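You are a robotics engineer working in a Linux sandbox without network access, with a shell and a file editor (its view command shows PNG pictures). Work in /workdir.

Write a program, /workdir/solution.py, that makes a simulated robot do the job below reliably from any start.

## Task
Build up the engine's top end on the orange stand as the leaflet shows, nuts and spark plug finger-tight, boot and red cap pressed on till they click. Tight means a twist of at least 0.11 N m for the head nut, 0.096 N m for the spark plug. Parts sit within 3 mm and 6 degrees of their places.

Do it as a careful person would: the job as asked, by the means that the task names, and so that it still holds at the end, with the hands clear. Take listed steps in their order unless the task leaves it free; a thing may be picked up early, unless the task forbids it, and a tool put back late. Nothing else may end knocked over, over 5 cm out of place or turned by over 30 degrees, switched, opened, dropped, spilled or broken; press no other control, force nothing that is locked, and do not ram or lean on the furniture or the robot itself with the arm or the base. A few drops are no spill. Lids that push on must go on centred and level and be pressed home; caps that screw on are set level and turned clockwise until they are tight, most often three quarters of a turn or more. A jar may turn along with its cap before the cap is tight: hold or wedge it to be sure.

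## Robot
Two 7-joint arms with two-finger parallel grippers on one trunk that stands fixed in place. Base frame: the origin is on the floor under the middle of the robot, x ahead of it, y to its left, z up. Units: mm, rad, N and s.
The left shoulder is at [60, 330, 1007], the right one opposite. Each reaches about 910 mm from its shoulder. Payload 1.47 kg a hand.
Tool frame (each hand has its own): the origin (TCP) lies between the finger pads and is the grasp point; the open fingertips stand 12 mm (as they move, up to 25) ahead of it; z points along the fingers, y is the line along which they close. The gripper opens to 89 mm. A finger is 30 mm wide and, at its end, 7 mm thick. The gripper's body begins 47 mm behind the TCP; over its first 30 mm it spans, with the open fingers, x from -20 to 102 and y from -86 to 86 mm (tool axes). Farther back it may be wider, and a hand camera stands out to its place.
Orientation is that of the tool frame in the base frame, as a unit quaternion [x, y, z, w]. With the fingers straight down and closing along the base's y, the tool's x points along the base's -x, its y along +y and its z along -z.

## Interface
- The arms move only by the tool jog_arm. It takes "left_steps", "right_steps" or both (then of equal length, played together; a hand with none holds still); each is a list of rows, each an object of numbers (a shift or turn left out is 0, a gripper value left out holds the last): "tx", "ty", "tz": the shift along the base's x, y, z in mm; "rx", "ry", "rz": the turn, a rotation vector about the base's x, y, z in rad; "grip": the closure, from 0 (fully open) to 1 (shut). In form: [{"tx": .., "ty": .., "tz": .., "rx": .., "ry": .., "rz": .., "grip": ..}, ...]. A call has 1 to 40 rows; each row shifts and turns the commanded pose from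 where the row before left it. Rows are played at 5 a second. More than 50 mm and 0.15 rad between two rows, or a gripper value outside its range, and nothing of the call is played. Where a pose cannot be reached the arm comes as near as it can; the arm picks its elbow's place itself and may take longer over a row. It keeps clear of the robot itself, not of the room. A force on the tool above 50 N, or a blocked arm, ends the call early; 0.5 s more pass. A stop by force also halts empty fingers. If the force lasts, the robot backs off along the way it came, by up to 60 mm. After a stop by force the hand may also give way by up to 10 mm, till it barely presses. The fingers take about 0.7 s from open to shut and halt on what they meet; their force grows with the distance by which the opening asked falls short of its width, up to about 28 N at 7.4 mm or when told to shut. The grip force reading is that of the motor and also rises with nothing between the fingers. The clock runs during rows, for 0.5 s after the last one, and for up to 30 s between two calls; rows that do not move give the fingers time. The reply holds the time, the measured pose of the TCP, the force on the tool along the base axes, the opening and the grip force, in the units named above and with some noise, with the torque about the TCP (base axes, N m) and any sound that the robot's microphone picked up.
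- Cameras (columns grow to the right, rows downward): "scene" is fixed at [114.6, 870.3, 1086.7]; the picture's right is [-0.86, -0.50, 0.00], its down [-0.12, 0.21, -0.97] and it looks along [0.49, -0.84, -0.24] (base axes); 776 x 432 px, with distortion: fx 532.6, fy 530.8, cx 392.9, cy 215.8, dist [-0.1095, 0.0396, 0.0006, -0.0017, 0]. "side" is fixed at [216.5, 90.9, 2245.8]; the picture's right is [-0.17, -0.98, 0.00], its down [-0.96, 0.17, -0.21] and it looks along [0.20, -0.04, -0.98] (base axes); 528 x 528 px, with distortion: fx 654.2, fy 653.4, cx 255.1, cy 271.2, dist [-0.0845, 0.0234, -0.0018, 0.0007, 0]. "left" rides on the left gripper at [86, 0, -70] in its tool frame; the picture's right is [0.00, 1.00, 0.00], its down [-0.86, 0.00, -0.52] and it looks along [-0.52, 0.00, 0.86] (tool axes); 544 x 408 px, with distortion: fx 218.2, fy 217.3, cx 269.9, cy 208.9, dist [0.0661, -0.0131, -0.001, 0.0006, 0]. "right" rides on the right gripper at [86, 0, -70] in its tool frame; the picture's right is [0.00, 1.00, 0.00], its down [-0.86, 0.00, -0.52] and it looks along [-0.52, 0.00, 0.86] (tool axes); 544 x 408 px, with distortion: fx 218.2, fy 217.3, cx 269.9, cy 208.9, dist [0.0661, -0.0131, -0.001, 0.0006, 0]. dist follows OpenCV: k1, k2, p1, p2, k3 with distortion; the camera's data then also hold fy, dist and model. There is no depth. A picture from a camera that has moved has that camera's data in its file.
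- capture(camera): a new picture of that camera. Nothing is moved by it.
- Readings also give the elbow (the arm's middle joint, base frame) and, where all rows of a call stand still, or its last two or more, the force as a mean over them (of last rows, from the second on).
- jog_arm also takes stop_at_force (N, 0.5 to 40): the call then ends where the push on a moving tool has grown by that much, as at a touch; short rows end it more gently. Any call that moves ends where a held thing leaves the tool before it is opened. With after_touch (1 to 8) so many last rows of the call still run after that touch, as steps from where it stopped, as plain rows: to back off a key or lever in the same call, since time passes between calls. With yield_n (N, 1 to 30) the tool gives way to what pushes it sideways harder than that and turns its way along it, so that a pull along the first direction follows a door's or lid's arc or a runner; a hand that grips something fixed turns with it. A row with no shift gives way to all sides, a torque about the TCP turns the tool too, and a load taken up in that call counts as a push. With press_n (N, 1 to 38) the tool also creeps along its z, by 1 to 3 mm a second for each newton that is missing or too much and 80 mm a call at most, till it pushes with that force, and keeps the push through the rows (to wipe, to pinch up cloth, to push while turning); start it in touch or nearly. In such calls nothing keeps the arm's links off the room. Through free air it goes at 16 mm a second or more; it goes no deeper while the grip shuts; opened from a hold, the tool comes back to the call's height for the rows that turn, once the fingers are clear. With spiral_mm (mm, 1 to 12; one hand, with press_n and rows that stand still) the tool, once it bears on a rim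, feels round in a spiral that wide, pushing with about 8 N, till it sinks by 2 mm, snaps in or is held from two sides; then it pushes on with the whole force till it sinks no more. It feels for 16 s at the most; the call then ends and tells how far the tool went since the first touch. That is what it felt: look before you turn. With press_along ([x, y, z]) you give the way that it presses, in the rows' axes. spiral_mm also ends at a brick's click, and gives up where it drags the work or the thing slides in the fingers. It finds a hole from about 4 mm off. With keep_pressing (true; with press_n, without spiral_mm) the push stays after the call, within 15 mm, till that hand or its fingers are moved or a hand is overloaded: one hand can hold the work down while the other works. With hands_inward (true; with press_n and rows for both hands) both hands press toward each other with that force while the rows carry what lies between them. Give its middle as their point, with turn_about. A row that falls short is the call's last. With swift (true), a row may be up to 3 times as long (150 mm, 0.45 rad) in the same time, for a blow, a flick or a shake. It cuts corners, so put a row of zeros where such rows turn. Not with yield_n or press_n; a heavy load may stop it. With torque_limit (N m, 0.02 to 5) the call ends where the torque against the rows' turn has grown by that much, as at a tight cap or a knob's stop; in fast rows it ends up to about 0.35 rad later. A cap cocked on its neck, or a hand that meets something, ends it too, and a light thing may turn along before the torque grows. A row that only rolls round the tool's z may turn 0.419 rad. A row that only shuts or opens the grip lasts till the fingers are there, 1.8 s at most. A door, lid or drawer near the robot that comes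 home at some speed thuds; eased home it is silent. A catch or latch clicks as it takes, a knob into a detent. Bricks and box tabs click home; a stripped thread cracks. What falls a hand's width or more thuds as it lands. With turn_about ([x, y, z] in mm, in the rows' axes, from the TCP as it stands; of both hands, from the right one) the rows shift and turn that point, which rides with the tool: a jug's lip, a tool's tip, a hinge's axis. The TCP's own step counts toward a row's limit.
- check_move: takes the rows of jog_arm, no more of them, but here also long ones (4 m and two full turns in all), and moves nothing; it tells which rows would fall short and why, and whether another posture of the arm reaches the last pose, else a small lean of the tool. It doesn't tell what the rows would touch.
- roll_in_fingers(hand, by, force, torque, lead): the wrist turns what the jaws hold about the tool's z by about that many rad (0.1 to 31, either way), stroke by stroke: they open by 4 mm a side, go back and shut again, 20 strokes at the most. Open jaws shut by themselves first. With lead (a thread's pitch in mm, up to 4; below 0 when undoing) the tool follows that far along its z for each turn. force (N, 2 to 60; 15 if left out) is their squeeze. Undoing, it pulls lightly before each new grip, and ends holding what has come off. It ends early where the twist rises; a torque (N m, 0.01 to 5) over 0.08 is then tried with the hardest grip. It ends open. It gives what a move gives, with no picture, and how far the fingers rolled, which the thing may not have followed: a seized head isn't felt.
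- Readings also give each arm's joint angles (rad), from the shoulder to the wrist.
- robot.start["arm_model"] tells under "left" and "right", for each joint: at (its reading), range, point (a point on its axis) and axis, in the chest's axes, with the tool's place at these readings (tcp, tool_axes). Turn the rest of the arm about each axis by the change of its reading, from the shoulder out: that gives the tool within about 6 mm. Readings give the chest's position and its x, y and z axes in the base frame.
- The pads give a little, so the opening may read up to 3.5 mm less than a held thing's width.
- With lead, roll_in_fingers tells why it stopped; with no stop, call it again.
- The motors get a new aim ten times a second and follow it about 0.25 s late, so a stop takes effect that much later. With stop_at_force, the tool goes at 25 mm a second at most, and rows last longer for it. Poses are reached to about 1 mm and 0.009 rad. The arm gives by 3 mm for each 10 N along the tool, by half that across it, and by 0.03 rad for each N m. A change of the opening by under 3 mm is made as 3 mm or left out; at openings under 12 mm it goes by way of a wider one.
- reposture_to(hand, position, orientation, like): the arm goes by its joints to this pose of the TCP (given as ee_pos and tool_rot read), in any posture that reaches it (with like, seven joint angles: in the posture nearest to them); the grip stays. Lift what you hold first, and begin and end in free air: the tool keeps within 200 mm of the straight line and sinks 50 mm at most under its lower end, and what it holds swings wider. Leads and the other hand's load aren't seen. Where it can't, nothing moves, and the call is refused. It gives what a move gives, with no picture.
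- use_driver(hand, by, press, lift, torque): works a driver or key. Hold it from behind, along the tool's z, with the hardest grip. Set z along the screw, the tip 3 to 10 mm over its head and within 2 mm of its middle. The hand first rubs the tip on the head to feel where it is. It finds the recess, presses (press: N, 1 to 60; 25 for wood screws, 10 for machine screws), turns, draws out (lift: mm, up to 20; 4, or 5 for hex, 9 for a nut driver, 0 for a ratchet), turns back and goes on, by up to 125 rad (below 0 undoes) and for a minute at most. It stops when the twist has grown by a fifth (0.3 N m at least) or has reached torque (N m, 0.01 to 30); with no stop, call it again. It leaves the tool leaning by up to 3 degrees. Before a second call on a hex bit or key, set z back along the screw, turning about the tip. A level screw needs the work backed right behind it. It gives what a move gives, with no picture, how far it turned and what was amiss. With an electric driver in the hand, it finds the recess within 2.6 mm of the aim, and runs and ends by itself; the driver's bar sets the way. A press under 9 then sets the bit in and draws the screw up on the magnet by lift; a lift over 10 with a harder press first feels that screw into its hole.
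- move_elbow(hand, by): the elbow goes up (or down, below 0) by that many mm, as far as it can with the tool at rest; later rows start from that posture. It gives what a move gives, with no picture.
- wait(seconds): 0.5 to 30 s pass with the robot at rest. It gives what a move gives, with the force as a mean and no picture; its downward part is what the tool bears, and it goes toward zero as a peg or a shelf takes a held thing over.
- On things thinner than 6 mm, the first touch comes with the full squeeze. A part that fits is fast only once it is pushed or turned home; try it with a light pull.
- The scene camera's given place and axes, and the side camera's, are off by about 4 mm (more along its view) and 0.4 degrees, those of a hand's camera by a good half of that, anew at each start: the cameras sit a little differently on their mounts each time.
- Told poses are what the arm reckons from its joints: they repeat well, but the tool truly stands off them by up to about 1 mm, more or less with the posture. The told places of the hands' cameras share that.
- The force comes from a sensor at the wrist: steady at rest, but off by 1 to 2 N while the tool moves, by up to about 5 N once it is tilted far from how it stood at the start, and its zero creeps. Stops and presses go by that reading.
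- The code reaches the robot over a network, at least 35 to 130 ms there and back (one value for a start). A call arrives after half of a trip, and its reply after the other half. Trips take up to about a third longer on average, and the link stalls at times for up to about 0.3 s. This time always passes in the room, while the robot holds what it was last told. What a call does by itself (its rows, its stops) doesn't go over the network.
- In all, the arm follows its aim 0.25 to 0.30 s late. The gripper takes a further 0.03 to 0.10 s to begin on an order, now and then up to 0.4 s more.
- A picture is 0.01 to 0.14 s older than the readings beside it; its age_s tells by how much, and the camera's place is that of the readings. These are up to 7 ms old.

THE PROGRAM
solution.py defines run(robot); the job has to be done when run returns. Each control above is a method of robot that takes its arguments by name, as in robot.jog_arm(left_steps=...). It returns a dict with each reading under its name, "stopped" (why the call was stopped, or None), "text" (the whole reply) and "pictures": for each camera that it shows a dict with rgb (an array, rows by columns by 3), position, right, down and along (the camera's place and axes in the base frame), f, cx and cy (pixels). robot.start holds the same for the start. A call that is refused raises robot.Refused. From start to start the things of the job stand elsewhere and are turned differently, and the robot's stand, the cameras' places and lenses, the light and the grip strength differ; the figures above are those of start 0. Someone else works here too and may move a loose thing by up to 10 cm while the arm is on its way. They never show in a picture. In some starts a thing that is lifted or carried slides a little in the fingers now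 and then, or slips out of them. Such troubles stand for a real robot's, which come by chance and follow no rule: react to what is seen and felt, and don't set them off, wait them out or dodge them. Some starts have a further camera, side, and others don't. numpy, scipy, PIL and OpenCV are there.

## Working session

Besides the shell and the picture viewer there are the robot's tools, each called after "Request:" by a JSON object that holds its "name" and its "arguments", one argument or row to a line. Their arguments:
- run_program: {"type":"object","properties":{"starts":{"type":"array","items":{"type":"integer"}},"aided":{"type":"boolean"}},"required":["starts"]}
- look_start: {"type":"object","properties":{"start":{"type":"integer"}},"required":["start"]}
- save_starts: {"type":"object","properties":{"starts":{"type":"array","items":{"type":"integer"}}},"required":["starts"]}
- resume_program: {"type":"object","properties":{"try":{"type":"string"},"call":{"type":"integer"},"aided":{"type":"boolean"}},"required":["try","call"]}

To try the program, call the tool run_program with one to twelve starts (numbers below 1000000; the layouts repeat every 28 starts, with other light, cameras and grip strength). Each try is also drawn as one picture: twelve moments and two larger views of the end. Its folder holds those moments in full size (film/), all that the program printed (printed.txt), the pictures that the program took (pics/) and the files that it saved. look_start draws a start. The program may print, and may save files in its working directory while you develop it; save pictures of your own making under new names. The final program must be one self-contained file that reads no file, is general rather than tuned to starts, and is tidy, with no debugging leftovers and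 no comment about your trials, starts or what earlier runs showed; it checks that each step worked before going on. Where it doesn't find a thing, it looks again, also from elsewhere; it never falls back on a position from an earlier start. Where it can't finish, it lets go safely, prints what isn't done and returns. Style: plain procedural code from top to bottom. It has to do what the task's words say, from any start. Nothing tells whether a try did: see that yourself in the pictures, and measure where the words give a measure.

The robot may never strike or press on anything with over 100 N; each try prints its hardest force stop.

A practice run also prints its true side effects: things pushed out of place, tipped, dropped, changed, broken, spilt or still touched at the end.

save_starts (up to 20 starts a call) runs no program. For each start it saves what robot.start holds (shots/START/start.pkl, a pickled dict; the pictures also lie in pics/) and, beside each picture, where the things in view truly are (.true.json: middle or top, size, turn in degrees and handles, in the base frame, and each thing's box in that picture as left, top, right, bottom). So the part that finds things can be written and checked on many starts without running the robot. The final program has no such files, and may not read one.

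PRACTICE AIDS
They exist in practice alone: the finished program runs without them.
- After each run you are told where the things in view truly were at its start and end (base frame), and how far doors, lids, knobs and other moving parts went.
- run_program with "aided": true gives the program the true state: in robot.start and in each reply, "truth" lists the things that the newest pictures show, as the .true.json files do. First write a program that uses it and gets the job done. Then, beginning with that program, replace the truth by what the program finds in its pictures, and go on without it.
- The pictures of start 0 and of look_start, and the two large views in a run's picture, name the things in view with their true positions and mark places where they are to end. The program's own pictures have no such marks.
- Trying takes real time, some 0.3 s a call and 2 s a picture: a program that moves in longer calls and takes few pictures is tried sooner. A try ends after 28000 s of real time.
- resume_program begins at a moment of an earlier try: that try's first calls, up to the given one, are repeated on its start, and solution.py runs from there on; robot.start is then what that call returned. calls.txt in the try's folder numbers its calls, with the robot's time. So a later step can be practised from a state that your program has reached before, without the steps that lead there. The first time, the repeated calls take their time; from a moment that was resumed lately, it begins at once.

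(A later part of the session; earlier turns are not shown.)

```bash
cd /workdir; cat src/e_space.py; cat src/g_motion.py
```

```text
# ---------------------------------------------------------------- free space and reach

MARGINS = {"bare": 0, "tight": 1, "easy": 3, "wide": 7}  # by how much things are widened in the height maps
CLEARANCE = 1.2  # under the fingertips
WRIST_BACK, WRIST_ASIDE = 247, 76  # where the wrist joint is from the TCP
WRIST_POINTS = np.vstack([circle(radius, -np.sqrt(78 ** 2 - radius ** 2), sides=12) for radius in (15, 40, 65)])


def surface(solids, spacing):
    """Points all over these solids, their corners and edges first."""
    corners, edges, faces = [body["corners"] for body in solids], [], []
    for triangle in np.vstack([points[ConvexHull(points).simplices] for points in corners]):
        count = int(np.ptp(triangle, axis=0).max() / spacing) + 1
        weights = np.array([(i, j, count - i - j) for i in range(count + 1) for j in range(count + 1 - i)]) / count
        edges.append(weights[weights.min(1) == 0] @ triangle)
        faces.append(weights[weights.min(1) > 0] @ triangle)
    points = np.vstack(corners + edges + faces)
    return points[np.unique(np.floor(points / spacing), axis=0, return_index=True)[1]].astype(np.float32)


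@functools.lru_cache(None)
def hand_points(opening, closed, spacing=9):
    """Points on the fingertips, and on the rest of the hand, in the tool's frame."""
    solids = finger_solids(opening, closed)
    return surface(solids[:2] + solids[3:5], 3), surface(solids[2::3] + HAND_SOLIDS, spacing)


def everything(world, but=None):
    things = world["boards"] + world["clutter"] + world["parts"] + [world["engine"]]
    return [item for item in things if item and item is not but]


def free_space(world, things):
    """Height maps of these things on the bench, 1 mm a cell."""
    low = world["low"]
    heights = np.full((world["high"] - low).astype(int), world["bench"], np.float32)
    for item in things:
        for body in item["model"]["solids"]:
            corners = carry(item["pose"], body["corners"])
            mask = np.zeros(heights.shape, np.uint8)
            hull = cv2.convexHull(np.rint(corners[:, :2] - low)[:, ::-1].astype(np.int32))
            y, x, width, height = cv2.boundingRect(cv2.fillConvexPoly(mask, hull, 1))
            cells = np.argwhere(mask[x:x + height, y:y + width]) + [x, y]
            planes = body["planes"] @ np.linalg.inv(item["pose"])
            planes = planes[planes[:, 2] > 0.15]
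            tops = -(((cells + low) @ planes[:, :2].T + planes[:, 3]) / planes[:, 2])
            heights[tuple(cells.T)] = np.maximum(heights[tuple(cells.T)], tops.min(1, initial=corners[:, 2].max()))
    space = {name: cv2.dilate(heights, cv2.getStructuringElement(cv2.MORPH_ELLIPSE, (2 * by + 1, 2 * by + 1)))
             for name, by in MARGINS.items()}
    return dict(space, low=low)


def gaps(space, margin, poses, points):
    """For each pose, the least height of the points over a height map."""
    heights, result = space[margin], []
    for start in range(0, len(poses), 50):
        some = poses[start:start + 50].astype(np.float32)
        x, y, z = np.moveaxis(some[:, :3, :3] @ points.T + some[:, :3, 3:], 1, 0)
        rows = np.clip(x + float(0.5 - space["low"][0]), 0, heights.shape[0] - 1).astype(np.int32)
        columns = np.clip(y + float(0.5 - space["low"][1]), 0, heights.shape[1] - 1).astype(np.int32)
        result.append((z - heights.ravel()[rows * heights.shape[1] + columns]).min(1))
    return np.concatenate(result)


def wrist_room(space, poses):
    """How far the wrist is over the things, in the posture in which it hangs lowest behind a level tool."""
    along, centres = poses[:, :3, 2], np.tile(np.eye(4), (len(poses), 1, 1))
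    centres[:, :3, 3] = poses[:, :3, 3] - WRIST_BACK * along - WRIST_ASIDE * unit(UP - along * along[:, 2:])
    return np.where(along[:, 2] > -0.7, gaps(space, "wide", centres, WRIST_POINTS), np.inf)


def headroom(space, poses, opening, closed, slack=0):
    """How far the hand could sink from each pose: at most, and with room to spare round the fingers."""
    tips, rest = hand_points(opening, closed, 5 if slack else 9)
    body = np.minimum(gaps(space, "easy" if slack else "wide", poses, rest), wrist_room(space, poses) + 2 * slack) - 3
    return [np.minimum(gaps(space, margin, poses, tips) - CLEARANCE, body) for margin in ("tight", "easy")]


def spare_reach(shoulder, poses):
    """How much farther the arm could stretch at these poses of its tool."""
    arm = poses[..., :3, 3] - WRIST_BACK * poses[..., :3, 2] - shoulder
    along = (arm * poses[..., :3, 2]).sum(-1)
    across = np.sqrt(np.maximum((arm * arm).sum(-1) - along ** 2, 0))
    return 649 - np.hypot(across - WRIST_ASIDE, along)


def twist(shoulder, poses):
    """How far the tool is rolled from having its camera on the side away from the shoulder."""
    x, z = poses[..., :3, 0], poses[..., :3, 2]
    level = x + x[..., 2:] / (1.001 - z[..., 2:]) * (z - UP)
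    return wrapped(bearing(level) - bearing(poses[..., :3, 3] - shoulder))


def strain(shoulder, poses, rise, slack):
    """A cost for how awkward these poses, and the same ones raised, are for the arm; infinite if it can't."""
    raised = poses.copy()
    raised[..., 2, 3] += rise
    spare = np.minimum(spare_reach(shoulder, poses), spare_reach(shoulder, raised))
    rolled = np.abs(twist(shoulder, poses))
    aside = np.linalg.norm(np.cross(poses[..., :3, 2], unit((poses[..., :3, 3] - shoulder) * LEVEL)) * UP, axis=-1)
    cost = np.maximum(25 - spare, 0) / 25 + np.maximum(rolled - 110, 0) / 30 + np.maximum(300 - 649 + spare, 0) / 50
    return np.where((spare > 6 - 3 * slack) & (rolled < 158 + 3 * slack), cost + aside ** 2, np.inf)


def swing(pose):
    """The rotation vector by which the tool leans from straight down."""
    return unit(np.cross(-UP, pose[:3, 2])) * np.arccos(np.clip(-pose[2, 2], -1, 1))


def route(space, shoulder, start, goal, points, pull):
    """Poses from over the start to over the goal that keep the points clear of the bench's things.

    The way bends toward the shoulder by pull, and the tool never rolls through the wrist's dead side.
    """
    ends = np.array([start, goal])
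    swings, twists = np.array([swing(start), swing(goal)]), twist(shoulder, ends)
    turning = np.degrees(np.linalg.norm(swings[1] - swings[0])) + abs(twists[1] - twists[0])
    share = np.linspace(0, 1, int(max(np.linalg.norm(goal[:3, 3] - start[:3, 3]) / 12, turning / 2.5, pull / 5)) + 2)
    weights = np.c_[1 - share, share]
    places = weights @ ends[:, :3, 3]
    places += pull * np.sin(np.pi * share)[:, None] * unit((shoulder - places) * LEVEL)
    rolls = turn("z", (weights @ twists + bearing(places - shoulder))[:, None])
    poses = np.array([frame(place, Rotation.from_rotvec(lean).as_matrix() @ roll @ DOWN)
                      for place, lean, roll in zip(places, weights @ swings, rolls)])
    length = np.linalg.norm((goal - start)[:2, 3]) + 2 * turning + pull
    for _ in range(2):
        clear = poses[:, 2, 3] - gaps(space, "wide", poses, points) + min(4 + length / 5, 25)
        poses[:, 2, 3] = np.maximum(poses[:, 2, 3], maximum_filter1d(clear, 9))
        inward = unit((shoulder - poses[:, :3, 3]) * LEVEL)
        poses[:, :3, 3] += inward * np.maximum(4 - spare_reach(shoulder, poses), 0)[:, None]
    return poses

# ---------------------------------------------------------------- moving the arms

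def call(job, control, **arguments):
    """Uses one of the robot's controls and keeps its readings."""
    reply = getattr(job["robot"], control)(**arguments)
    job["now"].update(reply)
    job["clicked"] |= "heard: snap" in reply["text"]
    return reply


def tool_pose(job, hand):
    return frame(job["now"][hand + "_ee_pos"], Rotation.from_quat(job["now"][hand + "_tool_rot"]).as_matrix())


def height_of(job, hand):
    return job["now"][hand + "_ee_pos"][2]


def opening_of(job, hand):
    return job["now"][hand + "_opening"]


def row(shift=(0, 0, 0), spin=(0, 0, 0)):
    return dict(zip(("tx", "ty", "tz", "rx", "ry", "rz"), map(float, np.r_[shift, spin])))


def closure(opening):
    return {"grip": float(np.clip(1 - opening / OPEN, 0, 1))}


def rows_along(poses, pace=1.0):
    """Even rows that lead through the poses; at pace 1 they are nearly as long as rows may be."""
    poses = np.array(poses)
    turns = Rotation.from_matrix(poses[:, :3, :3])
    effort = np.maximum(np.linalg.norm(np.diff(poses[:, :3, 3], axis=0), axis=1) / 45,
                        (turns[1:] * turns[:-1].inv()).magnitude() / 0.14)
    done = np.r_[0, np.cumsum(effort / pace + 1e-6)]
    marks = np.linspace(0, done[-1], int(np.ceil(done[-1])) + 1)
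    places = np.array([np.interp(marks, done, poses[:, axis, 3]) for axis in range(3)]).T
    turns = Slerp(done, turns)(marks)
    return [row(*change) for change in zip(np.diff(places, axis=0), (turns[1:] * turns[:-1].inv()).as_rotvec())]


def play(job, hand, rows, **options):
    """Plays rows and tells why they were stopped, if they were. A load that left the fingers ends the try."""
    for start in range(0, len(rows), 40):
        stopped = call(job, "jog_arm", **{hand + "_steps": rows[start:start + 40]}, **options)["stopped"]
        load = job["load"]
        if load and load["hand"] == hand and opening_of(job, hand) < load["asked"] + 2.5:
            job["load"] = None
            raise Missed(f"the {load['kind']} slipped out of the fingers")
        if stopped:
            return stopped
    return None


def move(job, hand, goal, pace=1.0, **options):
    return play(job, hand, rows_along([tool_pose(job, hand), goal], pace), **options)


def settle(job, hand, goal, within=0.5, weights=(1, 1, 0.3)):
    """Goes straight to a near pose and corrects until it is there."""
    for _ in range(4):
        now = tool_pose(job, hand)
        if np.linalg.norm((goal - now)[:3, 3] * weights) < within and apart(goal[:3, :3], now[:3, :3]) < 0.8:
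            return
        move(job, hand, goal, 0.5)
    if np.linalg.norm((goal - tool_pose(job, hand))[:3, 3]) > 3:
        raise Missed("the arm fell short of its pose")


def feel_down(job, hand, by, force, way=UP):
    """Lowers the tool gently and tells whether it touched something. An early touch must be felt twice."""
    end = tool_pose(job, hand)[:3, 3] @ way - by
    for _ in range(3):
        count = max(int(np.ceil(by / 4)), 1)
        if not play(job, hand, [row(-way * by / count)] * count, stop_at_force=force):
            return False
        before, by = by, tool_pose(job, hand)[:3, 3] @ way - end
        if by < 6 or before - by < 1.5:
            break
    return True


def moving_points(job, hand, opening):
    """Points on the hand, while its fingers go to an opening, and on its load."""
    narrow, wide = sorted(max(round(value), 4) for value in (opening, opening_of(job, hand)))
    points = list(hand_points(wide, narrow))
    if job["load"] and job["load"]["hand"] == hand:
        points.append(carry(job["load"]["pose"], surface(job["load"]["model"]["solids"], 8)))
    return np.vstack(points).astype(np.float32)


def clear_over(job, hand, pose, opening, by):
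    """The pose, raised as far as it takes to be so much over all things, and drawn in to be in reach."""
    space, shoulder = free_space(job, everything(job)), job["shoulders"][hand]
    pose = shifted(pose, UP * max(by - gaps(space, "wide", pose[None], moving_points(job, hand, opening))[0], 0))
    return shifted(pose, unit((shoulder - pose[:3, 3]) * LEVEL) * max(5 - spare_reach(shoulder, pose), 0))


def falls_short(job, hand, poses):
    text = job["robot"].check_move(**{hand + "_steps": rows_along(poses, 3.0)[:40]})["text"]
    return "would fall short" in text


def go(job, hand, goal, opening=None, onward=()):
    """Goes to a pose by a free way, with the fingers at an opening when it comes down.

    False if it can't, or if it couldn't go on from there to the onward poses.
    """
    start, shoulder, space = tool_pose(job, hand), job["shoulders"][hand], free_space(job, everything(job))
    points = moving_points(job, hand, opening or opening_of(job, hand))
    ways = [(route(space, shoulder, start, goal, points, pull), pull) for pull in (0, 70, 140)]
    for way, _ in sorted(ways, key=lambda option: option[0][:, 2, 3].max() + option[1] / 2):
        if falls_short(job, hand, [start, *way, goal, *onward]):
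            continue
        rows = rows_along([start, way[0]], 0.8) + [row()] + rows_along(way) + [row()] + rows_along([way[-1], goal], 0.6)
        if opening:
            rows[len(rows) // 3].update(closure(opening))
        if play(job, hand, rows):
            raise Missed("the arm was stopped on its way")
        return np.linalg.norm((goal - tool_pose(job, hand))[:3, 3]) < 8
    return False


def home(job, hand):
    """A pose in free air in front of a hand's shoulder."""
    shoulder = job["shoulders"][hand]
    return frame(shoulder + [330, np.sign(shoulder[1]) * 70, 20], DOWN)


def untangle(job, hand):
    """Brings an arm home by its joints, into the posture that it has at the start but with the wrist unrolled."""
    pose = tool_pose(job, hand)
    inward = unit((job["shoulders"][hand] - pose[:3, 3]) * LEVEL)
    move(job, hand, clear_over(job, hand, shifted(pose, 20 * UP), opening_of(job, hand), 70), 0.6)
    go(job, hand, frame(home(job, hand)[:3, 3] - 100 * inward, pose[:3, :3]))
    like = list(job["robot"].start[hand + "_joint angles"][:6]) + [0.0]
    with contextlib.suppress(job["robot"].Refused):
        call(job, "reposture_to", hand=hand, position=home(job, hand)[:3, 3].tolist(), like=like,
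             orientation=Rotation.from_matrix(DOWN).as_quat().tolist())


def travel(job, hand, goal, opening=None, onward=()):
    """Goes to a pose, after the other hand has gone out of the way."""
    other = HANDS[hand == HANDS[0]]
    if np.linalg.norm((home(job, other) - tool_pose(job, other))[:3, 3]) > 40:
        park(job, other)
    if not go(job, hand, goal, opening, onward):
        untangle(job, hand)
        if not go(job, hand, goal, opening, onward):
            job["banned"][hand].append(goal)
            raise Missed("a pose is out of the arm's reach")


def park(job, hand):
    if not go(job, hand, home(job, hand)) or job["now"][hand + "_joint angles"][5] < 0.3:
        untangle(job, hand)
```

```bash
cd /workdir; cat src/f_plan.py
```

```text
# ---------------------------------------------------------------- planning grasps

ANY_WAY = tuple(range(0, 180, 15))


def grip_kind(site, width, half, turns=ANY_WAY, depth=7.0, slide=12, lean=37.5, enough=1.0, least=0.4,
              thin=False, keep_off=(), overhang=0.0, cost=0.0):
    """A way to hold a part.

    The pads close along the y axis of the site (a pose in the part's frame, which may be turned about the
    part's axis) on faces that reach half = (x, z) from it. The fingertips may reach depth past the site and
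    slide aside from it. They should cover enough of those faces, no less than the least share of that, and
    none of the points to keep off. For a thin part they may go down till they touch what it lies on. The part is
    wider than its holder by overhang.
    """
    faces = np.array(list(itertools.product(np.linspace(-half[0], half[0], 7), [0], np.linspace(-half[1], half[1], 7))))
    return {"site": site, "width": width, "faces": faces, "turns": turns, "depth": depth, "enough": enough,
            "least": least, "thin": thin, "keep off": np.reshape(keep_off, (-1, 3)), "overhang": overhang, "cost": cost,
            "slides": np.arange(-slide, slide + 1, 3), "leans": np.arange(-min(lean, 30), lean + 1, 7.5)}


def end_pinch(length):
    return grip_kind(frame(UP * length / 2, turn("x", 90)), length, (2, 2), (0,), 5.0, 12, 30, cost=2.0)


GASKET_GRIPS = [grip_kind(frame(UP * 0.7), 86.0, (30, 0), (0, 90), 11.0, 33, 45, 0.42, thin=True),
                grip_kind(frame((0, 32.4, 0.7)), 21.2, (13, 0), (0, 90, 180, 270), 6.0, 0, 7.5, thin=True, cost=1.0)]
GRIPS = {
    "cap": [grip_kind(frame(UP * 7), 31.0, (0, 5.5), depth=6.0)],
    "dowel": [grip_kind(frame(UP * 8), 12.0, (0, 6)), end_pinch(16.0)],
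    "base gasket": GASKET_GRIPS,
    "barrel": [grip_kind(frame((0, 32.3, 54)), 27.0, (11, 5), (0, 90, 180, 270), 9.5, 0, 15)],
    "head gasket": GASKET_GRIPS,
    "head": [grip_kind(frame(UP * 19.3), 78.4, (12, 3), (90,), 4.0, 12, 45, 0.6, 0.2)],
    "washer": [grip_kind(frame(UP), 17.0, (1, 0.5), depth=3.5, lean=30, least=0.7, thin=True, overhang=4.0)],
    "nut": [grip_kind(frame(UP * 12), 15.0, (0, 10)), end_pinch(27.5)],
    "plug": [grip_kind(frame(UP * 40), 10.5, (0, 10), keep_off=[(x, 0, -12) for x in (-8, 0, 8)]),
             grip_kind(frame(UP * 23), 17.5, (0, 4), cost=0.5)],
    "boot": [grip_kind(frame(UP * 26), 19.5, (0, 10), depth=8.5)],
}


def is_round(kind):
    return kind not in SYMMETRY


def levelled(item):
    """A part's pose; a round one that doesn't stand upright is rolled so that its y axis is level."""
    axis = item["pose"][:3, 2]
    if not is_round(item["kind"]) or abs(axis[2]) > 0.97:
        return item["pose"]
    y = unit(np.cross(UP, axis))
    return frame(item["pose"][:3, 3], np.c_[np.cross(y, axis), y, axis])


def insets(poses, points, width):
    """How far inside the pads' outline the points lie, for each pose of the tool."""
    local = (points - poses[:, None, :3, 3]) @ poses[:, :3, :3]
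    return np.minimum(15 - np.abs(local[..., 0]), fingertip(width) - local[..., 2])


def grasps_at(space, site, up, grip):
    """The free grasps at one site of a part: poses of the tool, openings, widths, touches and costs."""
    width, poses, costs = grip["width"], [], []
    for across in (site[:3, 1], -site[:3, 1]):
        axes = np.c_[np.cross(across, up), across, up]
        for lean in grip["leans"]:
            rotation = axes @ turn("y", -lean) @ DOWN
            corner = 15 * abs(np.sin(np.radians(lean)))
            for slide in grip["slides"]:
                tip = site[:3, 3] + axes @ (slide, 0, corner - grip["depth"])
                poses.append(frame(tip - fingertip(width) * rotation[:, 2], rotation))
                costs.append(grip["cost"] + max(lean, -1.5 * lean) / 30 + abs(slide) / 60 + 12 * across[2] ** 2)
    poses, found = np.array(poses), []
    for play, extra in ((14, 0.0), (7, 0.7)):
        opening = min(width + play, OPEN)
        at_most, easily = headroom(space, poses, opening, width + grip["overhang"])
        for higher in [0, 2, 4] + [6] * (grip["depth"] > 10) + [-CLEARANCE] * grip["thin"]:
            rise, touching = np.maximum(-at_most, 0) + higher, higher < 0
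            raised = poses.copy()
            raised[:, :3, 3] += np.outer(rise, up)
            covered = ramp(insets(raised, carry(site, grip["faces"]), width), 0, 3.5).mean(1) / grip["enough"]
            good = (covered > 0.22) & (at_most < 0) if touching else covered > grip["least"]
            good &= (insets(raised, carry(site, grip["keep off"]), width) < -1.5).all(1)
            cost = costs + 3 * np.maximum(1 - covered, 0) + extra + 1.0 * (easily + rise < -0.5) + 0.7 * touching
            found += [(pose, opening, width, touching, price) for pose, price in zip(raised[good], cost[good])]
        poses, costs = poses[at_most < -1], np.array(costs)[at_most < -1]
        if opening == OPEN or not len(poses):
            break
    return found


def rough_grips(item):
    """Grips that serve only to lay a part aside: on a gasket's faces, or level across a small part in any direction."""
    if item["kind"].endswith("gasket"):
        return [grip_kind(frame(out * heading(angle) + UP * 0.7, turn("z", angle - 90) @ turn("x", -90)), GASKET,
                          (8, 6), (0, 90, 180, 270), 8.0, 12, 45) for angle, out in ((0, 35), (45, 46))]
    corners, back = carry(item["pose"], item["model"]["corners"]), np.linalg.inv(levelled(item))
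    sites = [frame(middle_of(item), turn("z", angle)) for angle in ANY_WAY]
    return [grip_kind(back @ site, np.ptp(corners @ site[:3, 1]).round(), (2, 2), (0,), 5.0, 9, 45, cost=3.0)
            for site in sites]


def grasps(space, item, like=None):
    """The free grasps of a part; with like, only those that close much as that pose of the tool does."""
    found, rolls = [], is_round(item["kind"])
    for grip in GRIPS[item["kind"]] + (rough_grips(item) if item.get("rough") else []):
        for angle in grip["turns"]:
            site = levelled(item) @ frame(rotation=turn("z", angle)) @ grip["site"]
            up = unit(UP - site[2, 1] * site[:3, 1]) if rolls else site[:3, 2]
            level = abs(site[2, 1]) < (0.55 if rolls else 0.8 if item.get("rough") else 0.35) and up[2] > 0.3
            if level and (like is None or abs(site[:3, 1] @ like[:3, 1]) > 0.97):
                found += grasps_at(space, site, up, grip)
    return found


def alike(kind, pose, steps=15):
    """The poses in which a part fills the same place."""
    poses = [pose @ frame(rotation=turn("z", angle)) for angle in range(0, 360, SYMMETRY.get(kind, steps))]
    if kind == "dowel":
        poses += [other @ frame(UP * 16, DOWN) for other in poses]
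    return np.array(poses)


def awkwardness(job, hand, poses, rise, slack=0):
    """The arm's strain at these poses; infinite near a pose that it has failed to reach."""
    cost = strain(job["shoulders"][hand], poses, rise, slack)
    for pose in job["banned"][hand]:
        near = np.linalg.norm((poses - pose)[:, :2, 3], axis=1) < 50
        cost[near & (apart(poses[:, :3, :3], pose[:3, :3]) < 20)] = np.inf
    return cost


def best_release(job, space, hand, holds, widths, costs, goal, slack=0):
    """Which hold to use and at which target, so that the hand is free and in reach there.

    A hold is the tool's pose in the part's frame. The goal has the targets (poses of the part), how far over
    them the part comes in, how far over them it may be let go, and the cost of each mm of that.
    Returns the whole cost, the hold's number, the tool's pose at the target and how far over it to let go.
    """
    poses = (goal["targets"] @ holds[:, None]).reshape(-1, 4, 4)
    index = np.arange(len(poses)) // len(goal["targets"])
    least = costs[index] + awkwardness(job, hand, poses, goal["entry"] + 10, slack)
    least[(poses[:, 2, 2] > 0.3) | (poses[:, 2, 0] < -0.7)] = np.inf  # the fingers up, or the camera underneath
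    order, best = np.argsort(least), (11.0 + 3 * slack, None, None, None)
    for start in range(0, len(order), 600):
        some = order[start:start + 600]
        some = some[least[some] < best[0]]
        for width in set(widths[index[some]]):
            group = some[widths[index[some]] == width]
            at_most, easily = headroom(space, poses[group], min(width + 6, OPEN), width, slack)
            drop = np.maximum(-at_most, 0)
            cost = least[group] + np.minimum(goal["drop cost"] * drop, 4) + 0.7 * (easily + drop < -0.5)
            cost += np.where(drop > goal["drop"] + slack, np.inf, 2.0 * (drop > goal["drop"]))
            if cost.min() < best[0]:
                best = (cost.min(), index[group][cost.argmin()], poses[group][cost.argmin()], drop[cost.argmin()])
        if not len(some):
            break
    return best


def best_plan(job, item, goal, hands=HANDS, like=None):
    """The easiest way for one hand to take a part and bring it to the goal, or None.

    With like, the tool is to take it turned much as in that pose. A grasp that was tried before costs more.
    """
    space = free_space(job, everything(job, but=item))
    found, plans = grasps(space, item, like), []
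    if not found:
        return None
    poses, openings, widths, touches, costs = map(np.array, zip(*found))
    for pose in job["tried"]:
        costs += (np.linalg.norm((poses - pose)[:, :3, 3], axis=1) < 25) * (np.abs(poses[:, :3, 1] @ pose[:3, 1]) > 0.98)
    for hand in hands:
        turning = apart(poses[:, :3, :3], tool_pose(job, hand)[:3, :3])
        cost = costs + awkwardness(job, hand, poses, 50) + turning / 400
        if like is not None:
            cost += np.linalg.norm((poses - like)[:, :3, 3], axis=1) / 60
        some = np.flatnonzero(np.isfinite(cost) & (like is None or apart(poses[:, :3, :3], like[:3, :3]) < 18))
        holds = np.linalg.inv(levelled(item)) @ poses[some]
        whole, chosen, release, _ = best_release(job, space, hand, holds, widths[some], cost[some], goal)
        if chosen is not None:
            best = some[chosen]
            plans.append({"cost": whole, "hand": hand, "item": item, "pose": poses[best], "release": release,
                          "opening": openings[best], "width": widths[best], "touching": touches[best]})
    return min(plans, key=lambda plan: plan["cost"], default=None)


def step(kind, spot, seat, entry, press, drop=0.5, drop_cost=0.0, tight=None):
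    """A part's way onto the engine, with heights over the bench.

    It comes in at the entry and is pushed toward its seat with press. It may be let go up to drop over the seat.
    A screwed part then goes on down till it is tight.
    """
    return {"kind": kind, "seat": frame((*spot, seat)), "entry": entry - seat, "press": press,
            "drop": drop, "drop cost": drop_cost, "tight": frame((*spot, tight or seat))}


CLICKING = ("cap", "boot")
BARREL_TOP = DECK + GASKET + BARREL
HEAD_FOOT = BARREL_TOP + GASKET
STEPS = (
    [step("cap", NECK, 64.3, NECK_TOP, 25)]
    + [step("dowel", stud, DECK - 8, STUD_TOP, 5, 85, 0.01) for stud in STUDS[:2]]
    + [step("base gasket", (0, 0), DECK, STUD_TOP, 5, 75, 0.4), step("barrel", (0, 0), DECK + GASKET, STUD_TOP, 8)]
    + [step("dowel", stud, BARREL_TOP - 8, STUD_TOP, 5, 28, 0.03) for stud in STUDS[:2]]
    + [step("head gasket", (0, 0), BARREL_TOP, STUD_TOP, 5, 22, 0.4), step("head", (0, 0), HEAD_FOOT, STUD_TOP, 8)]
    + [step("washer", stud, HEAD_FOOT + HEAD_PLATE, STUD_TOP, 0, 15.0, 0.25) for stud in STUDS]
    + [step("nut", stud, STUD_TOP - 4.5, STUD_TOP, 4, tight=HEAD_FOOT + HEAD_PLATE + 2) for stud in STUDS]
    + [step("plug", (0, 0), HEAD_FOOT + 20.2, HEAD_FOOT + HEAD, 4, tight=HEAD_FOOT + 14.7),
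       step("boot", (0, 0), HEAD_FOOT + 45.7, HEAD_FOOT + 74.7, 25)]
)


def goal_of(job, task):
    return dict(task, targets=alike(task["kind"], job["engine"]["pose"] @ task["seat"]))


def with_part(whole, kind, pose):
    """A model with a part added at a pose in its frame."""
    def moved(body):
        return solid(carry(pose, body["corners"]))

    edges = [outline(moved(edge["body"]), edge["shade"]) if "body" in edge else
             {**edge, "from": carry(pose, edge["from"]), "to": carry(pose, edge["to"])}
             for edge in MODELS[kind]["edges"] if kind in SYMMETRY or kind == "plug"]
    return model(whole["solids"] + [moved(body) for body in MODELS[kind]["solids"]], whole["edges"] + edges)


def screwing_poses(engine):
    """The tool straight over each stud and rolled all round, as when it turns a nut."""
    return np.array([engine @ frame((*stud, STUD_TOP + 26), turn("z", angle) @ DOWN)
                     for stud in STUDS for angle in range(0, 360, 20)])


def swept_plate(engine, shift):
    corners = carry(engine["pose"], oblong(-79, 79, -96, 66, 0))
    return np.vstack([corners, corners + shift])


def highest_within(space, corners):
    """The highest point of a height map inside the hull of these corners."""
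    mask = np.zeros(space["tight"].shape, np.uint8)
    cv2.fillConvexPoly(mask, cv2.convexHull(np.rint(corners[:, :2] - space["low"])[:, ::-1].astype(np.int32)), 1)
    return space["tight"][mask > 0].max()


def best_slide(job):
    """The hand that is to turn the nuts, and the least slide of the stand that lets it reach every stud."""
    engine, options = job["engine"], []
    fixed = free_space(job, job["boards"] + job["clutter"])
    loose = free_space(job, job["parts"])
    for hand, shift in itertools.product(HANDS, itertools.product(range(-160, 1, 5), range(-30, 31, 5), [0])):
        poses = screwing_poses(shifted(engine["pose"], shift))
        lack = max(12 - spare_reach(job["shoulders"][hand], poses[::18]).min(), 0)
        options.append((np.linalg.norm(shift) + 20 * lack, hand, np.array(shift, float), poses))
    best = (np.inf, HANDS[0], np.zeros(3))
    for cost, hand, shift, poses in sorted(options, key=lambda option: option[0]):
        if cost > best[0]:
            break
        way = swept_plate(engine, shift)
        if shift.any() and highest_within(fixed, way) > job["bench"] + 1:
            continue
        cost += 30 * (shift.any() and highest_within(loose, way) > job["bench"] + 1)
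        cost += 200 * (gaps(fixed, "wide", poses, hand_points(27, 27)[1]).min() < 10)
        best = min(best, (cost, hand, shift), key=lambda option: option[0])
    return best[1:]


def resting(item):
    """How a part would rest at the origin: upright if it stands so now, else on its side with its top toward +x."""
    kind, rise = item["kind"], item["pose"][2, 2]
    stands = kind not in LYING_RADIUS or (abs(rise) if kind == "dowel" else rise) > 0.8
    return np.eye(4) if stands else lying(kind, np.zeros(3), 0, 0)


def free_places(job, things, size, inside, inward=0.0):
    """Some places so far inside the boards that have so much room to these things, the nearer ones first.

    With inward, places near the robot's middle line count for more.
    """
    space, places = free_space(job, things), []
    room = cv2.distanceTransform((space["wide"] < job["bench"] + BOARD + 1).astype(np.uint8), cv2.DIST_L2, 5)
    for _, board in itertools.product(range(3), job["boards"]):
        cells = np.argwhere(room > size)
        offsets = (cells + space["low"] - board["pose"][:2, 3]) @ board["pose"][:2, :2]
        cells = cells[np.abs(offsets).max(1) < 150 - inside]
        if len(cells):
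            far = np.abs(cells + space["low"]) @ [0.1 + inward, inward]
            best = cells[(np.minimum(room[tuple(cells.T)], size + 17) - far).argmax()]
            places.append(np.r_[best + space["low"], job["bench"] + BOARD])
            cv2.circle(room, best[::-1].tolist(), 60, 0, -1)
    return places


def tipped(item, tilt):
    """The poses of a part that stands on its edge, tilted so far from lying flat at the origin."""
    rotations = [turn("z", way) @ turn("x", tilt) @ turn("z", -way) for way in range(0, 360, 45)]
    return [frame(UP * (3 - (item["model"]["corners"] @ rotation[2]).min()), rotation) for rotation in rotations]


def goal_aside(job, item, inward=0.0, tilt=0):
    """Free places on the boards where a part can be laid down, or set on its edge with a tilt so that it tips over.

    A gasket may lie on a holder or over a board's edge.
    """
    kind, rest = item["kind"], levelled(dict(item, pose=resting(item)))
    size = np.abs(item["model"]["corners"] - item["model"]["middle"]).max() + 6
    angles = range(-90, 91, 30) if rest[2, 2] < 0.8 else range(0, 360, 30)
    if kind.endswith("gasket"):
        others = [other for other in everything(job, item) if other["kind"] != "board"]
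        places = free_places(job, others, size, 80 if tilt else 10, inward)
        targets = [settled(job, kind, standing(place, 0, angle)) for place in places for angle in angles]
    else:
        places = free_places(job, everything(job, item), size, 80 if tilt else 30, inward)
        targets = [frame(place, turn("z", angle)) @ rest for place in places for angle in angles]
    if tilt:
        targets = [target @ pose for target in targets for pose in tipped(item, tilt)]
    return {"targets": np.reshape(targets, (-1, 4, 4)), "entry": 30, "drop": 12.0, "drop cost": 0.5, "tilt": tilt}


def plan_aside(job, item, onward=None):
    """A plan and a goal for laying a part aside; if it can be, where either hand can take it on to the onward goal."""
    left = dict(job, parts=[other for other in job["parts"] if other is not item])
    for inward in (0.0, 0.4) if onward else ():
        goal = goal_aside(job, item, inward)
        for _ in range(12):
            plan = best_plan(job, item, goal)
            if plan is None:
                break
            target = plan["release"] @ np.linalg.inv(plan["pose"]) @ levelled(item)
            same = np.array([np.abs(alike(item["kind"], other) - target).max((1, 2)).min() < 0.1
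                             for other in goal["targets"]])
            if best_plan(left, dict(item, pose=target), onward):
                return plan, dict(goal, targets=goal["targets"][same])
            goal = dict(goal, targets=goal["targets"][~same])
    for tilt in (0, 35, 50) if item.get("rough") else (0,):
        goal = goal_aside(job, item, tilt=tilt)
        plan = best_plan(job, item, goal)
        if plan:
            return plan, goal
    return None, None


def can_take(job, item, others):
    """Whether a hand can reach a grasp of a part that is free of the other things."""
    poses = np.array([found[0] for found in grasps(free_space(job, others), item)])
    return len(poses) > 0 and any(np.isfinite(awkwardness(job, hand, poses, 50)).any() for hand in HANDS)


def drag_targets(job, item):
    """Where a part could be dragged to, the best first: a gasket till it overhangs a board, others just aside."""
    pose, options = item["pose"], []
    if item["kind"].endswith("gasket"):
        for board, side, along in itertools.product(job["boards"], range(0, 360, 90), range(-140, 141, 20)):
            target = frame(carry(board["pose"], turn("z", side) @ (140, along, BOARD)), pose[:3, :3])
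            options.append((np.linalg.norm((target - pose)[:3, 3]), target))
    else:
        for length, way in itertools.product((40, 70, 120), range(0, 360, 30)):
            shift = length * heading(way)
            sinks = ground(job, pose[:3, 3]) - ground(job, pose[:3, 3] + shift)
            options.append((length + shift[0], shifted(pose, shift - UP * sinks)))
    return [target for _, target in sorted(options, key=lambda option: option[0])]


def dragging_poses(item, opening):
    """The tool with its fingertips in a gasket's bore or on top of another part, and how far it leans."""
    flat = item["kind"].endswith("gasket")
    top = np.r_[middle_of(item)[:2], carry(item["pose"], item["model"]["corners"])[:, 2].max() - GASKET * flat]
    ways = list(itertools.product(range(0, 360, 30), (0, 15, 30, 45)))
    poses = [frame(top - 15 * flat * heading(angle), turn("z", angle) @ turn("y", -lean) @ DOWN)
             @ frame((15 * (flat or lean > 0), 0, -fingertip(opening))) for angle, lean in ways]
    return np.array(poses), np.array(ways)[:, 1]


def dragged(item, target, share=1.0):
    """The level motion that takes a part a share of its way to a target."""
    middle, angle = middle_of(item), wrapped(bearing(target[:3, 0]) - bearing(item["pose"][:3, 0]))
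    shift = (carry(target, item["model"]["middle"]) - middle) * LEVEL
    return frame(middle + share * shift, turn("z", share * angle)) @ frame(-middle)


def plan_drag(job, item):
    """A way to drag a part to where it can be taken: the hand, its opening and first pose, and the part's target."""
    kind, others = item["kind"], everything(job, item)
    space, opening = free_space(job, others), 26 if kind.endswith("gasket") else 4
    points = (surface(item["model"]["solids"], 3) if is_round(kind) else underside(kind)).astype(np.float32)
    poses, leans = dragging_poses(item, opening)
    free = headroom(space, poses, opening, opening)[0] > -2
    for target in drag_targets(job, item):
        way = np.array([dragged(item, target, share) @ item["pose"] for share in np.linspace(0, 1, 25)])
        room = gaps(space, "bare", way, points)
        if room.min() < min(room[0], 0) - 1.5:
            continue
        ends = dragged(item, target) @ poses
        leads = (poses[:, :3, 0] @ unit((target - item["pose"])[:3, 3]) < 0) | (leans == 0) | is_round(kind)
        usable = free & leads & (headroom(space, ends, opening, opening)[0] > -2)
        costs = [np.where(usable, awkwardness(job, hand, poses, 50) + awkwardness(job, hand, ends, 40), np.inf)
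                 + leans / 30 for hand in HANDS]
        if np.isfinite(costs).any() and can_take(job, dict(item, pose=target), others):
            hand, best = np.unravel_index(np.argmin(costs), np.shape(costs))
            return HANDS[hand], opening, poses[best], target
    return None
```

```bash
cd /workdir; cat src/h_look.py
```

```text
# ---------------------------------------------------------------- looking

def snapshot(job, hand):
    """A hand camera's picture, with the fingers as they stand in it."""
    picture = call(job, "capture", camera=hand)["pictures"][hand]
    fingers = thing("fingers", tool_pose(job, hand), model(finger_solids(max(opening_of(job, hand), 4))))
    return {"hand": hand, "picture": picture, "own": [fingers]}


def view_of(job, shot):
    camera = job["cameras"][shot["hand"]]
    return make_view(shot["picture"], told_eye(shot["picture"]) @ camera["fix"], camera["cast"], shot["own"])


def look(job, hand):
    return view_of(job, snapshot(job, hand))


def stand_over(job, hand, place):
    """Brings a hand's camera to look straight down from a place, or from as near to it as is free."""
    shoulder = job["shoulders"][hand]
    place = np.r_[max(place[0], shoulder[0] + 330), place[1:]]
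    rotation = turn("z", bearing(place - shoulder) / 2) @ turn("y", -31) @ DOWN
    pose = frame(place - rotation @ (86, 0, -70), rotation)
    travel(job, hand, clear_over(job, hand, pose, OPEN, 30), OPEN)


def look_down(job, hand, place):
    stand_over(job, hand, place)
    return snapshot(job, hand)


def calibrate(job, hand, shots):
    """Learns how a hand's camera truly sits and what cast it has, from pictures with open fingers."""
    pictures = [shot["picture"] for shot in shots]
    told = np.linalg.inv(shots[0]["own"][0]["pose"]) @ told_eye(pictures[0])
    job["cameras"][hand] = {"fix": np.linalg.inv(told) @ true_mount(pictures, told, 88.8),
                            "cast": np.median([colour_cast(picture["rgb"]) for picture in pictures], axis=0)}


def find_stand(job):
    """Finds the engine on its stand, and with it the bench's height, from high up."""
    for hand, offset in (("left", (540, -240, 125)), ("right", (540, 240, 125)),
                         ("left", (470, 0, 150)), ("right", (470, 0, 150))):
        shot = look_down(job, hand, job["shoulders"][hand] + offset)
        job["cameras"].setdefault(hand, {"fix": np.eye(4), "cast": colour_cast(shot["picture"]["rgb"])})
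        view = view_of(job, shot)
        low = np.round(view["eye"][:2, 3]) - (280, 400)
        for bench in job["bench"] + np.array([0, -20, 20, -40, 40]):
            pose, score = find_engine(MODELS["engine"], [view], bench, low, low + (680, 800))
            if score > 0.5:
                return frame(pose[:3, 3], turn("z", bearing(pose[:3, 0]))), shot
    raise Failed("the engine's stand can't be found")


def sight_engine(job, views, anchor=(0, 0, STUD_TOP), shape=None):
    """Brings the engine's pose up to date, so that it is truest at the anchor. False if it has gone from there."""
    engine, load = job["engine"], job["load"]
    others = neighbours(job["parts"], engine["pose"][:3, 3])
    if load:
        others.append(dict(load, pose=tool_pose(job, load["hand"]) @ load["pose"]))
    pose, score, in_sight = fit(shape or engine["model"], engine["pose"], views, [4, 4, 0.3, 0.1, 0.1, 3], others)
    glimpse = load and load["kind"] == "boot"  # the hand then hides all but the plug, which tells no distance
    if score > 0.3 and (not glimpse or np.linalg.norm((pose - engine["pose"])[:2, 3]) > 3):
        rotation = turn("z", bearing(pose[:3, 0]))
        engine["pose"] = frame(np.r_[(carry(pose, anchor) - rotation @ anchor)[:2], job["bench"]], rotation)
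    return score > 0.3 or bool(load and in_sight < 0.1)


def find_engine_again(job):
    """Looks for the engine from above with a free hand, for it may have been moved."""
    engine, views = job["engine"], []
    hands = [hand for hand in HANDS if not job["load"] or hand != job["load"]["hand"]]
    for hand, offset in itertools.product(hands, ((-70, 0, 370), (-30, 90, 350), (-30, -90, 350))):
        views.append(view_of(job, look_down(job, hand, engine["pose"][:3, 3] + offset)))
        if fit(engine["model"], engine["pose"], views, [1, 1, 0.3, 0.1, 0.1, 1])[1] > 0.4:
            return
        pose, score = find_engine(engine["model"], views, job["bench"], job["low"], job["high"])
        if score > 0.4:
            engine["pose"] = standing(pose[:3, 3], job["bench"], bearing(pose[:3, 0]))
            return
    raise Missed("the engine's stand can't be found")


def in_frame(view, pose):
    """A view with all its poses given in the frame of a pose."""
    back = np.linalg.inv(pose)
    return dict(view, eye=back @ view["eye"], own=[dict(part, pose=back @ part["pose"]) for part in view["own"]])


def sweep(job, offset=(0, 0, 0)):
    """Pictures of the whole work place, by each hand of its side."""
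    shots = []
    for hand, side in (("left", 1), ("right", -1)):
        spots = [(15, 0, 300), (20, 170, 265), (20, 370, 265), (-190, 370, 265), (-190, 170, 265), (-170, 0, 300)]
        for spot in spots if hand == "left" else spots[1:-1]:
            with contextlib.suppress(Missed):
                shots.append(look_down(job, hand, job["centre"] + np.multiply(spot, (1, side, 1)) + offset))
    return shots


def lacking(job, kind):
    """How many parts of a kind are still to be fitted but haven't been found."""
    return sum(task["kind"] == kind for task in job["to do"]) - sum(item["kind"] == kind for item in job["parts"])


def find_parts(job, views):
    """Finds anew all the parts that are still to be fitted. What near looks have shown at a place counts more."""
    def beside(item, others, within):
        return [other for other in others
                if other["kind"] == item["kind"] and np.linalg.norm(middle_of(other) - middle_of(item)) < within]

    def doubts(item):
        return len(beside(item, job["mistakes"], 10))

    confirmed, job["parts"] = [item for item in job["parts"] if item.get("confirmed")], []
    without_plate = dict(job["engine"], model=model(job["engine"]["model"]["solids"][1:]))
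    leaflets = [item for item in job["clutter"] if item["kind"] == "leaflet"]
    for engine, kind in itertools.product((job["engine"], without_plate), WANTED):
        wanted = lacking(job, kind)
        found = detect(job, kind, views, job["parts"] + leaflets + [engine], wanted + 3) if wanted else []
        for item in sorted((item for item in found if doubts(item) < 2), key=doubts)[:wanted]:
            same = [other for other in beside(item, confirmed, 5)
                    if abs(other["pose"][:3, 2] @ item["pose"][:3, 2]) > 0.95 and kind in LYING_RADIUS]
            job["parts"].append(same[0] if same else dict(item, views=views_of(views, middle_of(item), 3)))


def search(job, views=()):
    """Looks over the work place, from other places each time, until every part that is needed is found."""
    views = list(views)
    for _ in job["offsets"]:
        if views and not any(lacking(job, kind) for kind in WANTED):
            return
        job["offsets"] = np.roll(job["offsets"], -1, axis=0)
        views += [view_of(job, shot) for shot in sweep(job, job["offsets"][-1])]
        find_parts(job, views)


def feel_board(job):
    """How much higher a board is than it was seen, by touch."""
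    options = [(hand, frame(place + UP * (fingertip(20) + 18), turn("z", bearing(place - shoulder)) @ DOWN))
               for place in free_places(job, everything(job), 30, 30) for hand, shoulder in job["shoulders"].items()]
    if not options:
        return 0.0
    hand, pose = min(options, key=lambda way: awkwardness(job, way[0], way[1][None], 30)[0] + way[1][1, 3] / 1000)
    travel(job, hand, pose, 20)
    touched = feel_down(job, hand, 36, 4)
    error = height_of(job, hand) - fingertip(opening_of(job, hand)) - GIVE - job["bench"] - BOARD
    move(job, hand, shifted(pose, 15 * UP), 0.5)
    return error if touched else 0.0


def map_bench(job, views, engine):
    """Finds the boards, the parts and what else is on the bench, with the engine at this pose."""
    job.update(engine=thing("engine", standing(engine[:3, 3], engine[2, 3], bearing(engine[:3, 0]))), bench=engine[2, 3])
    job["boards"] = find_boards(views, job["engine"], job["low"], job["high"])
    job["floor"] = free_space(job, job["boards"])["bare"]
    find_parts(job, views)
    job["clutter"] = find_clutter(job, views, job["parts"] + [job["engine"]])


def survey(job):
    """Finds everything on the bench. The bench's height is taken from the engine at first, then felt."""
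    pose, overview = find_stand(job)
    job.update(engine=thing("engine", pose), centre=pose[:3, 3], bench=pose[2, 3],
               low=np.round(pose[:2, 3]) - (400, 620), high=np.round(pose[:2, 3]) + (360, 620))
    shots = sweep(job)
    for hand in HANDS:
        calibrate(job, hand, [shot for shot in shots if shot["hand"] == hand])
    views = [view_of(job, shot) for shot in shots + [overview]]
    pose = max((fit(MODELS["engine"], shifted(pose, UP * higher), views, [4, 4, 4, 0.05, 0.05, 3],
                    spans=(8, 6, 6, 4, 4, 3, 2, 2)) for higher in (0, -8, 8)), key=lambda result: result[1])[0]
    map_bench(job, views, pose)
    for offset in job["offsets"]:
        if len(job["boards"]) < 2:
            views += [view_of(job, shot) for shot in sweep(job, offset)]
            map_bench(job, views, pose)
    error = feel_board(job)
    views = [in_frame(view, frame(-UP * np.clip(error, -2.5, 2.5))) for view in views]
    map_bench(job, views, fit(MODELS["engine"], shifted(pose, UP * error), views, [4, 4, 0.01, 0.05, 0.05, 3])[0])
    search(job, views)


def other_poses(job, item):
    """How else a part could lie where it was seen, with how far off each guess may be and how likely it is."""
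    kind, pose, place = item["kind"], item["pose"], middle_of(item)
    free, flat = [3, 3, 3, 10, 10, 10], [3, 3, 0.05, 0.1, 0.1, 10]
    options = [(pose, free, 0.0)]
    if kind == "barrel":
        options += [(pose @ frame(rotation=turn("z", angle)), free, -0.01) for angle in (90, 180, 270)]
    if kind in SYMMETRY:
        return options + [(settled(job, kind, pose), flat, 0.05)]
    floors = {ground(job, place + 10 * heading(way)) for way in range(0, 360, 45)}
    if kind == "cap":
        options += [(guess, free, 0.0) for guess in leaning(kind, place, job["bench"]) if len(floors) > 1]
        options += [(standing(place, z), flat, 0.1) for z in floors]
        options += [(lying(kind, place, z, bearing(pose[:3, 2])), flat, 0.08) for z in floors if abs(pose[2, 2]) < 0.8]
        return options + [(end_for_end(item["model"], guess), spread, bonus) for guess, spread, bonus in options]
    if kind == "washer":
        options += [(guess, [4, 4, 1.5, 25, 25, 25], -0.05) for guess in on_edge(place, ground(job, place))]
    if abs(pose[2, 2]) > 0.8 or kind not in LYING_RADIUS:
        return options + [(standing(place, z + 8 * (kind == "washer" and pose[2, 3] > z + 4)), flat, 0.1) for z in floors]
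    options.append((end_for_end(item["model"], pose), free, 0.0))
    return options + [(lying(kind, place, z, bearing(pose[:3, 2]) + turned), flat, 0.04 if kind == "plug" else 0.08)
                      for z in floors for turned in (0, 180)]


def look_again(job, hand, item):
    """Brings a part's pose up to date with a near picture. Ends the try if the part isn't there any more."""
    view, kind, shape = look(job, hand), item["kind"], item["model"]
    known = [other for other in job["parts"] + [job["engine"]] if other is not item]
    near, level = neighbours(known, middle_of(item)), [4, 4, 0.05, 0.1, 0.1, 8]
    score = fit(shape, item["pose"], [view], level, near)[1]
    if score < 0.5:
        fresh = detect(job, kind, [view], known, 1)
        if fresh and fresh[0]["rank"] > score + odds(job, kind, item["pose"], [view]) + 0.12:
            moved = np.linalg.norm(middle_of(fresh[0]) - middle_of(item)) > 6
            item.update(fresh[0], views=[] if moved else item["views"])
            near = neighbours(known, middle_of(item))
        elif score < LEAST_SCORE * (0.6 if item.get("confirmed") else 1):
            job["parts"] = [other for other in job["parts"] if other is not item]
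            job["mistakes"].append(item)
            raise Missed(f"the {kind} isn't where it was seen")
    item["views"] = item["views"][:2] + item["views"][2:][-1:] + [view]
    fits = [(fit(shape, guess, item["views"], spread, near, (4, 3, 2, 2)), bonus)
            for guess, spread, bonus in other_poses(job, item)]
    pose = max(((pose, score + bonus + odds(job, kind, pose, item["views"])) for (pose, score, _), bonus in fits),
               key=lambda option: option[1])[0]
    item["pose"], item["score"], _ = fit(shape, pose, [view], level, near, (4, 3, 2, 2))
    item["confirmed"] = True


def sight_load(job, view):
    """Corrects how the load sits in the fingers.

    One view tells little of a small thing's distance, so that is taken to have slid the way its weight pulls.
    """
    load = job["load"]
    shape, tool = load["model"], tool_pose(job, load["hand"])
    level = frame(tool[:3, 3], turn("z", bearing(tool[:3, 1]) - 90))
    view, guess = in_frame(view, level), np.linalg.inv(level) @ tool @ load["pose"]
    if is_round(load["kind"]):
        firm, slid, spans = [0.3, 0.2, 0.3, 0.3, 1, 0.3], [0.3, 0.2, 3, 0.3, 8, 0.3], (4, 3, 2, 2)
    else:
        firm, slid, spans = [2, 2, 2, 3, 3, 2], [3, 2, 3, 3, 8, 2], (8, 6, 4, 3, 2, 2)
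    if load["kind"] == "washer":
        slid[4] = 1.5
    options = [(fit(shape, guess, [view], firm, spans=spans), 0.12)]
    options += [(fit(shape, shifted(guess, -UP * by), [view], slid, spans=(8, 6, 4, 3, 2, 2)), 0.0) for by in (0, 4)]
    if load["kind"] in ("nut", "plug", "boot"):
        other_way = fit(shape, end_for_end(shape, guess), [view], slid, spans=spans)
        bore_up = load["kind"] == "nut" and bore_sign(view, "nut", other_way[0]) == 1
        options.append((other_way, 0.4 if bore_up else -0.15))
    (pose, score, _), bonus = max(options, key=lambda option: option[0][1] + option[1])
    if score + max(bonus, 0) > 0.35:
        load["pose"] = np.linalg.inv(tool) @ level @ pose


def dowel_shows(view, seat):
    """Whether a seated dowel's bright rim shows in front of its stud."""
    top = carry(seat, UP * 16)
    way = bearing(view["eye"][:3, 3] - top)
    arc = np.array([heading(way + angle) for angle in range(-40, 41, 10)])
    tops = top + np.outer(np.arange(-1, 1.1, 0.5), heading(way))[:, None]
    outer, inner = (sample(view["shades"]["light"], pixels(view, tops + radius * arc)).mean(1) for radius in (5.1, 2.0))
    return (outer - inner).max() > 0.12


def gasket_shows(view, kind, seat, engine):
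    """Whether a gasket's colour or its glare, and not bare metal, shows all round the bore."""
    ring = carry(seat, circle(33, GASKET))
    spots = pixels(view, ring)[None]
    covered = np.maximum(sample(view["shades"][WANTED[kind][0]], spots), 1 - sample(view["shades"]["grey"], spots))[0]
    return np.sum((covered < 0.4) & ~hidden(view, ring, view["own"] + [engine])) < 5


def seen_at(job, kind, seat, views):
    """The part that the views show at or near a seat, or None. All this is in the engine's frame."""
    if kind == "dowel":
        return thing(kind, seat) if dowel_shows(views[-1], seat) else None
    engine = dict(job["engine"], pose=np.eye(4))
    if kind.endswith("gasket") and not any(gasket_shows(view, kind, seat, engine) for view in views):
        return None
    options = [(shifted(seat, UP * higher), [1, 1, 3, 3, 3, 2]) for higher in (0, 8)]
    if kind == "washer":  # it may hang aslant on its stud's tip
        options[1:] = [(seat @ frame(UP * 12, turn("z", angle) @ turn("y", 50)), [1, 1, 1, 8, 8, 8])
                       for angle in range(0, 360, 30)]
    fits = [fit(MODELS[kind], guess, views, spread, [engine], (4, 3, 2, 2)) for guess, spread in options]
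    pose, score, in_sight = max(fits, key=lambda result: result[1])
    return thing(kind, pose, score=score) if score > LEAST_SCORE and in_sight > 0.1 else None
```

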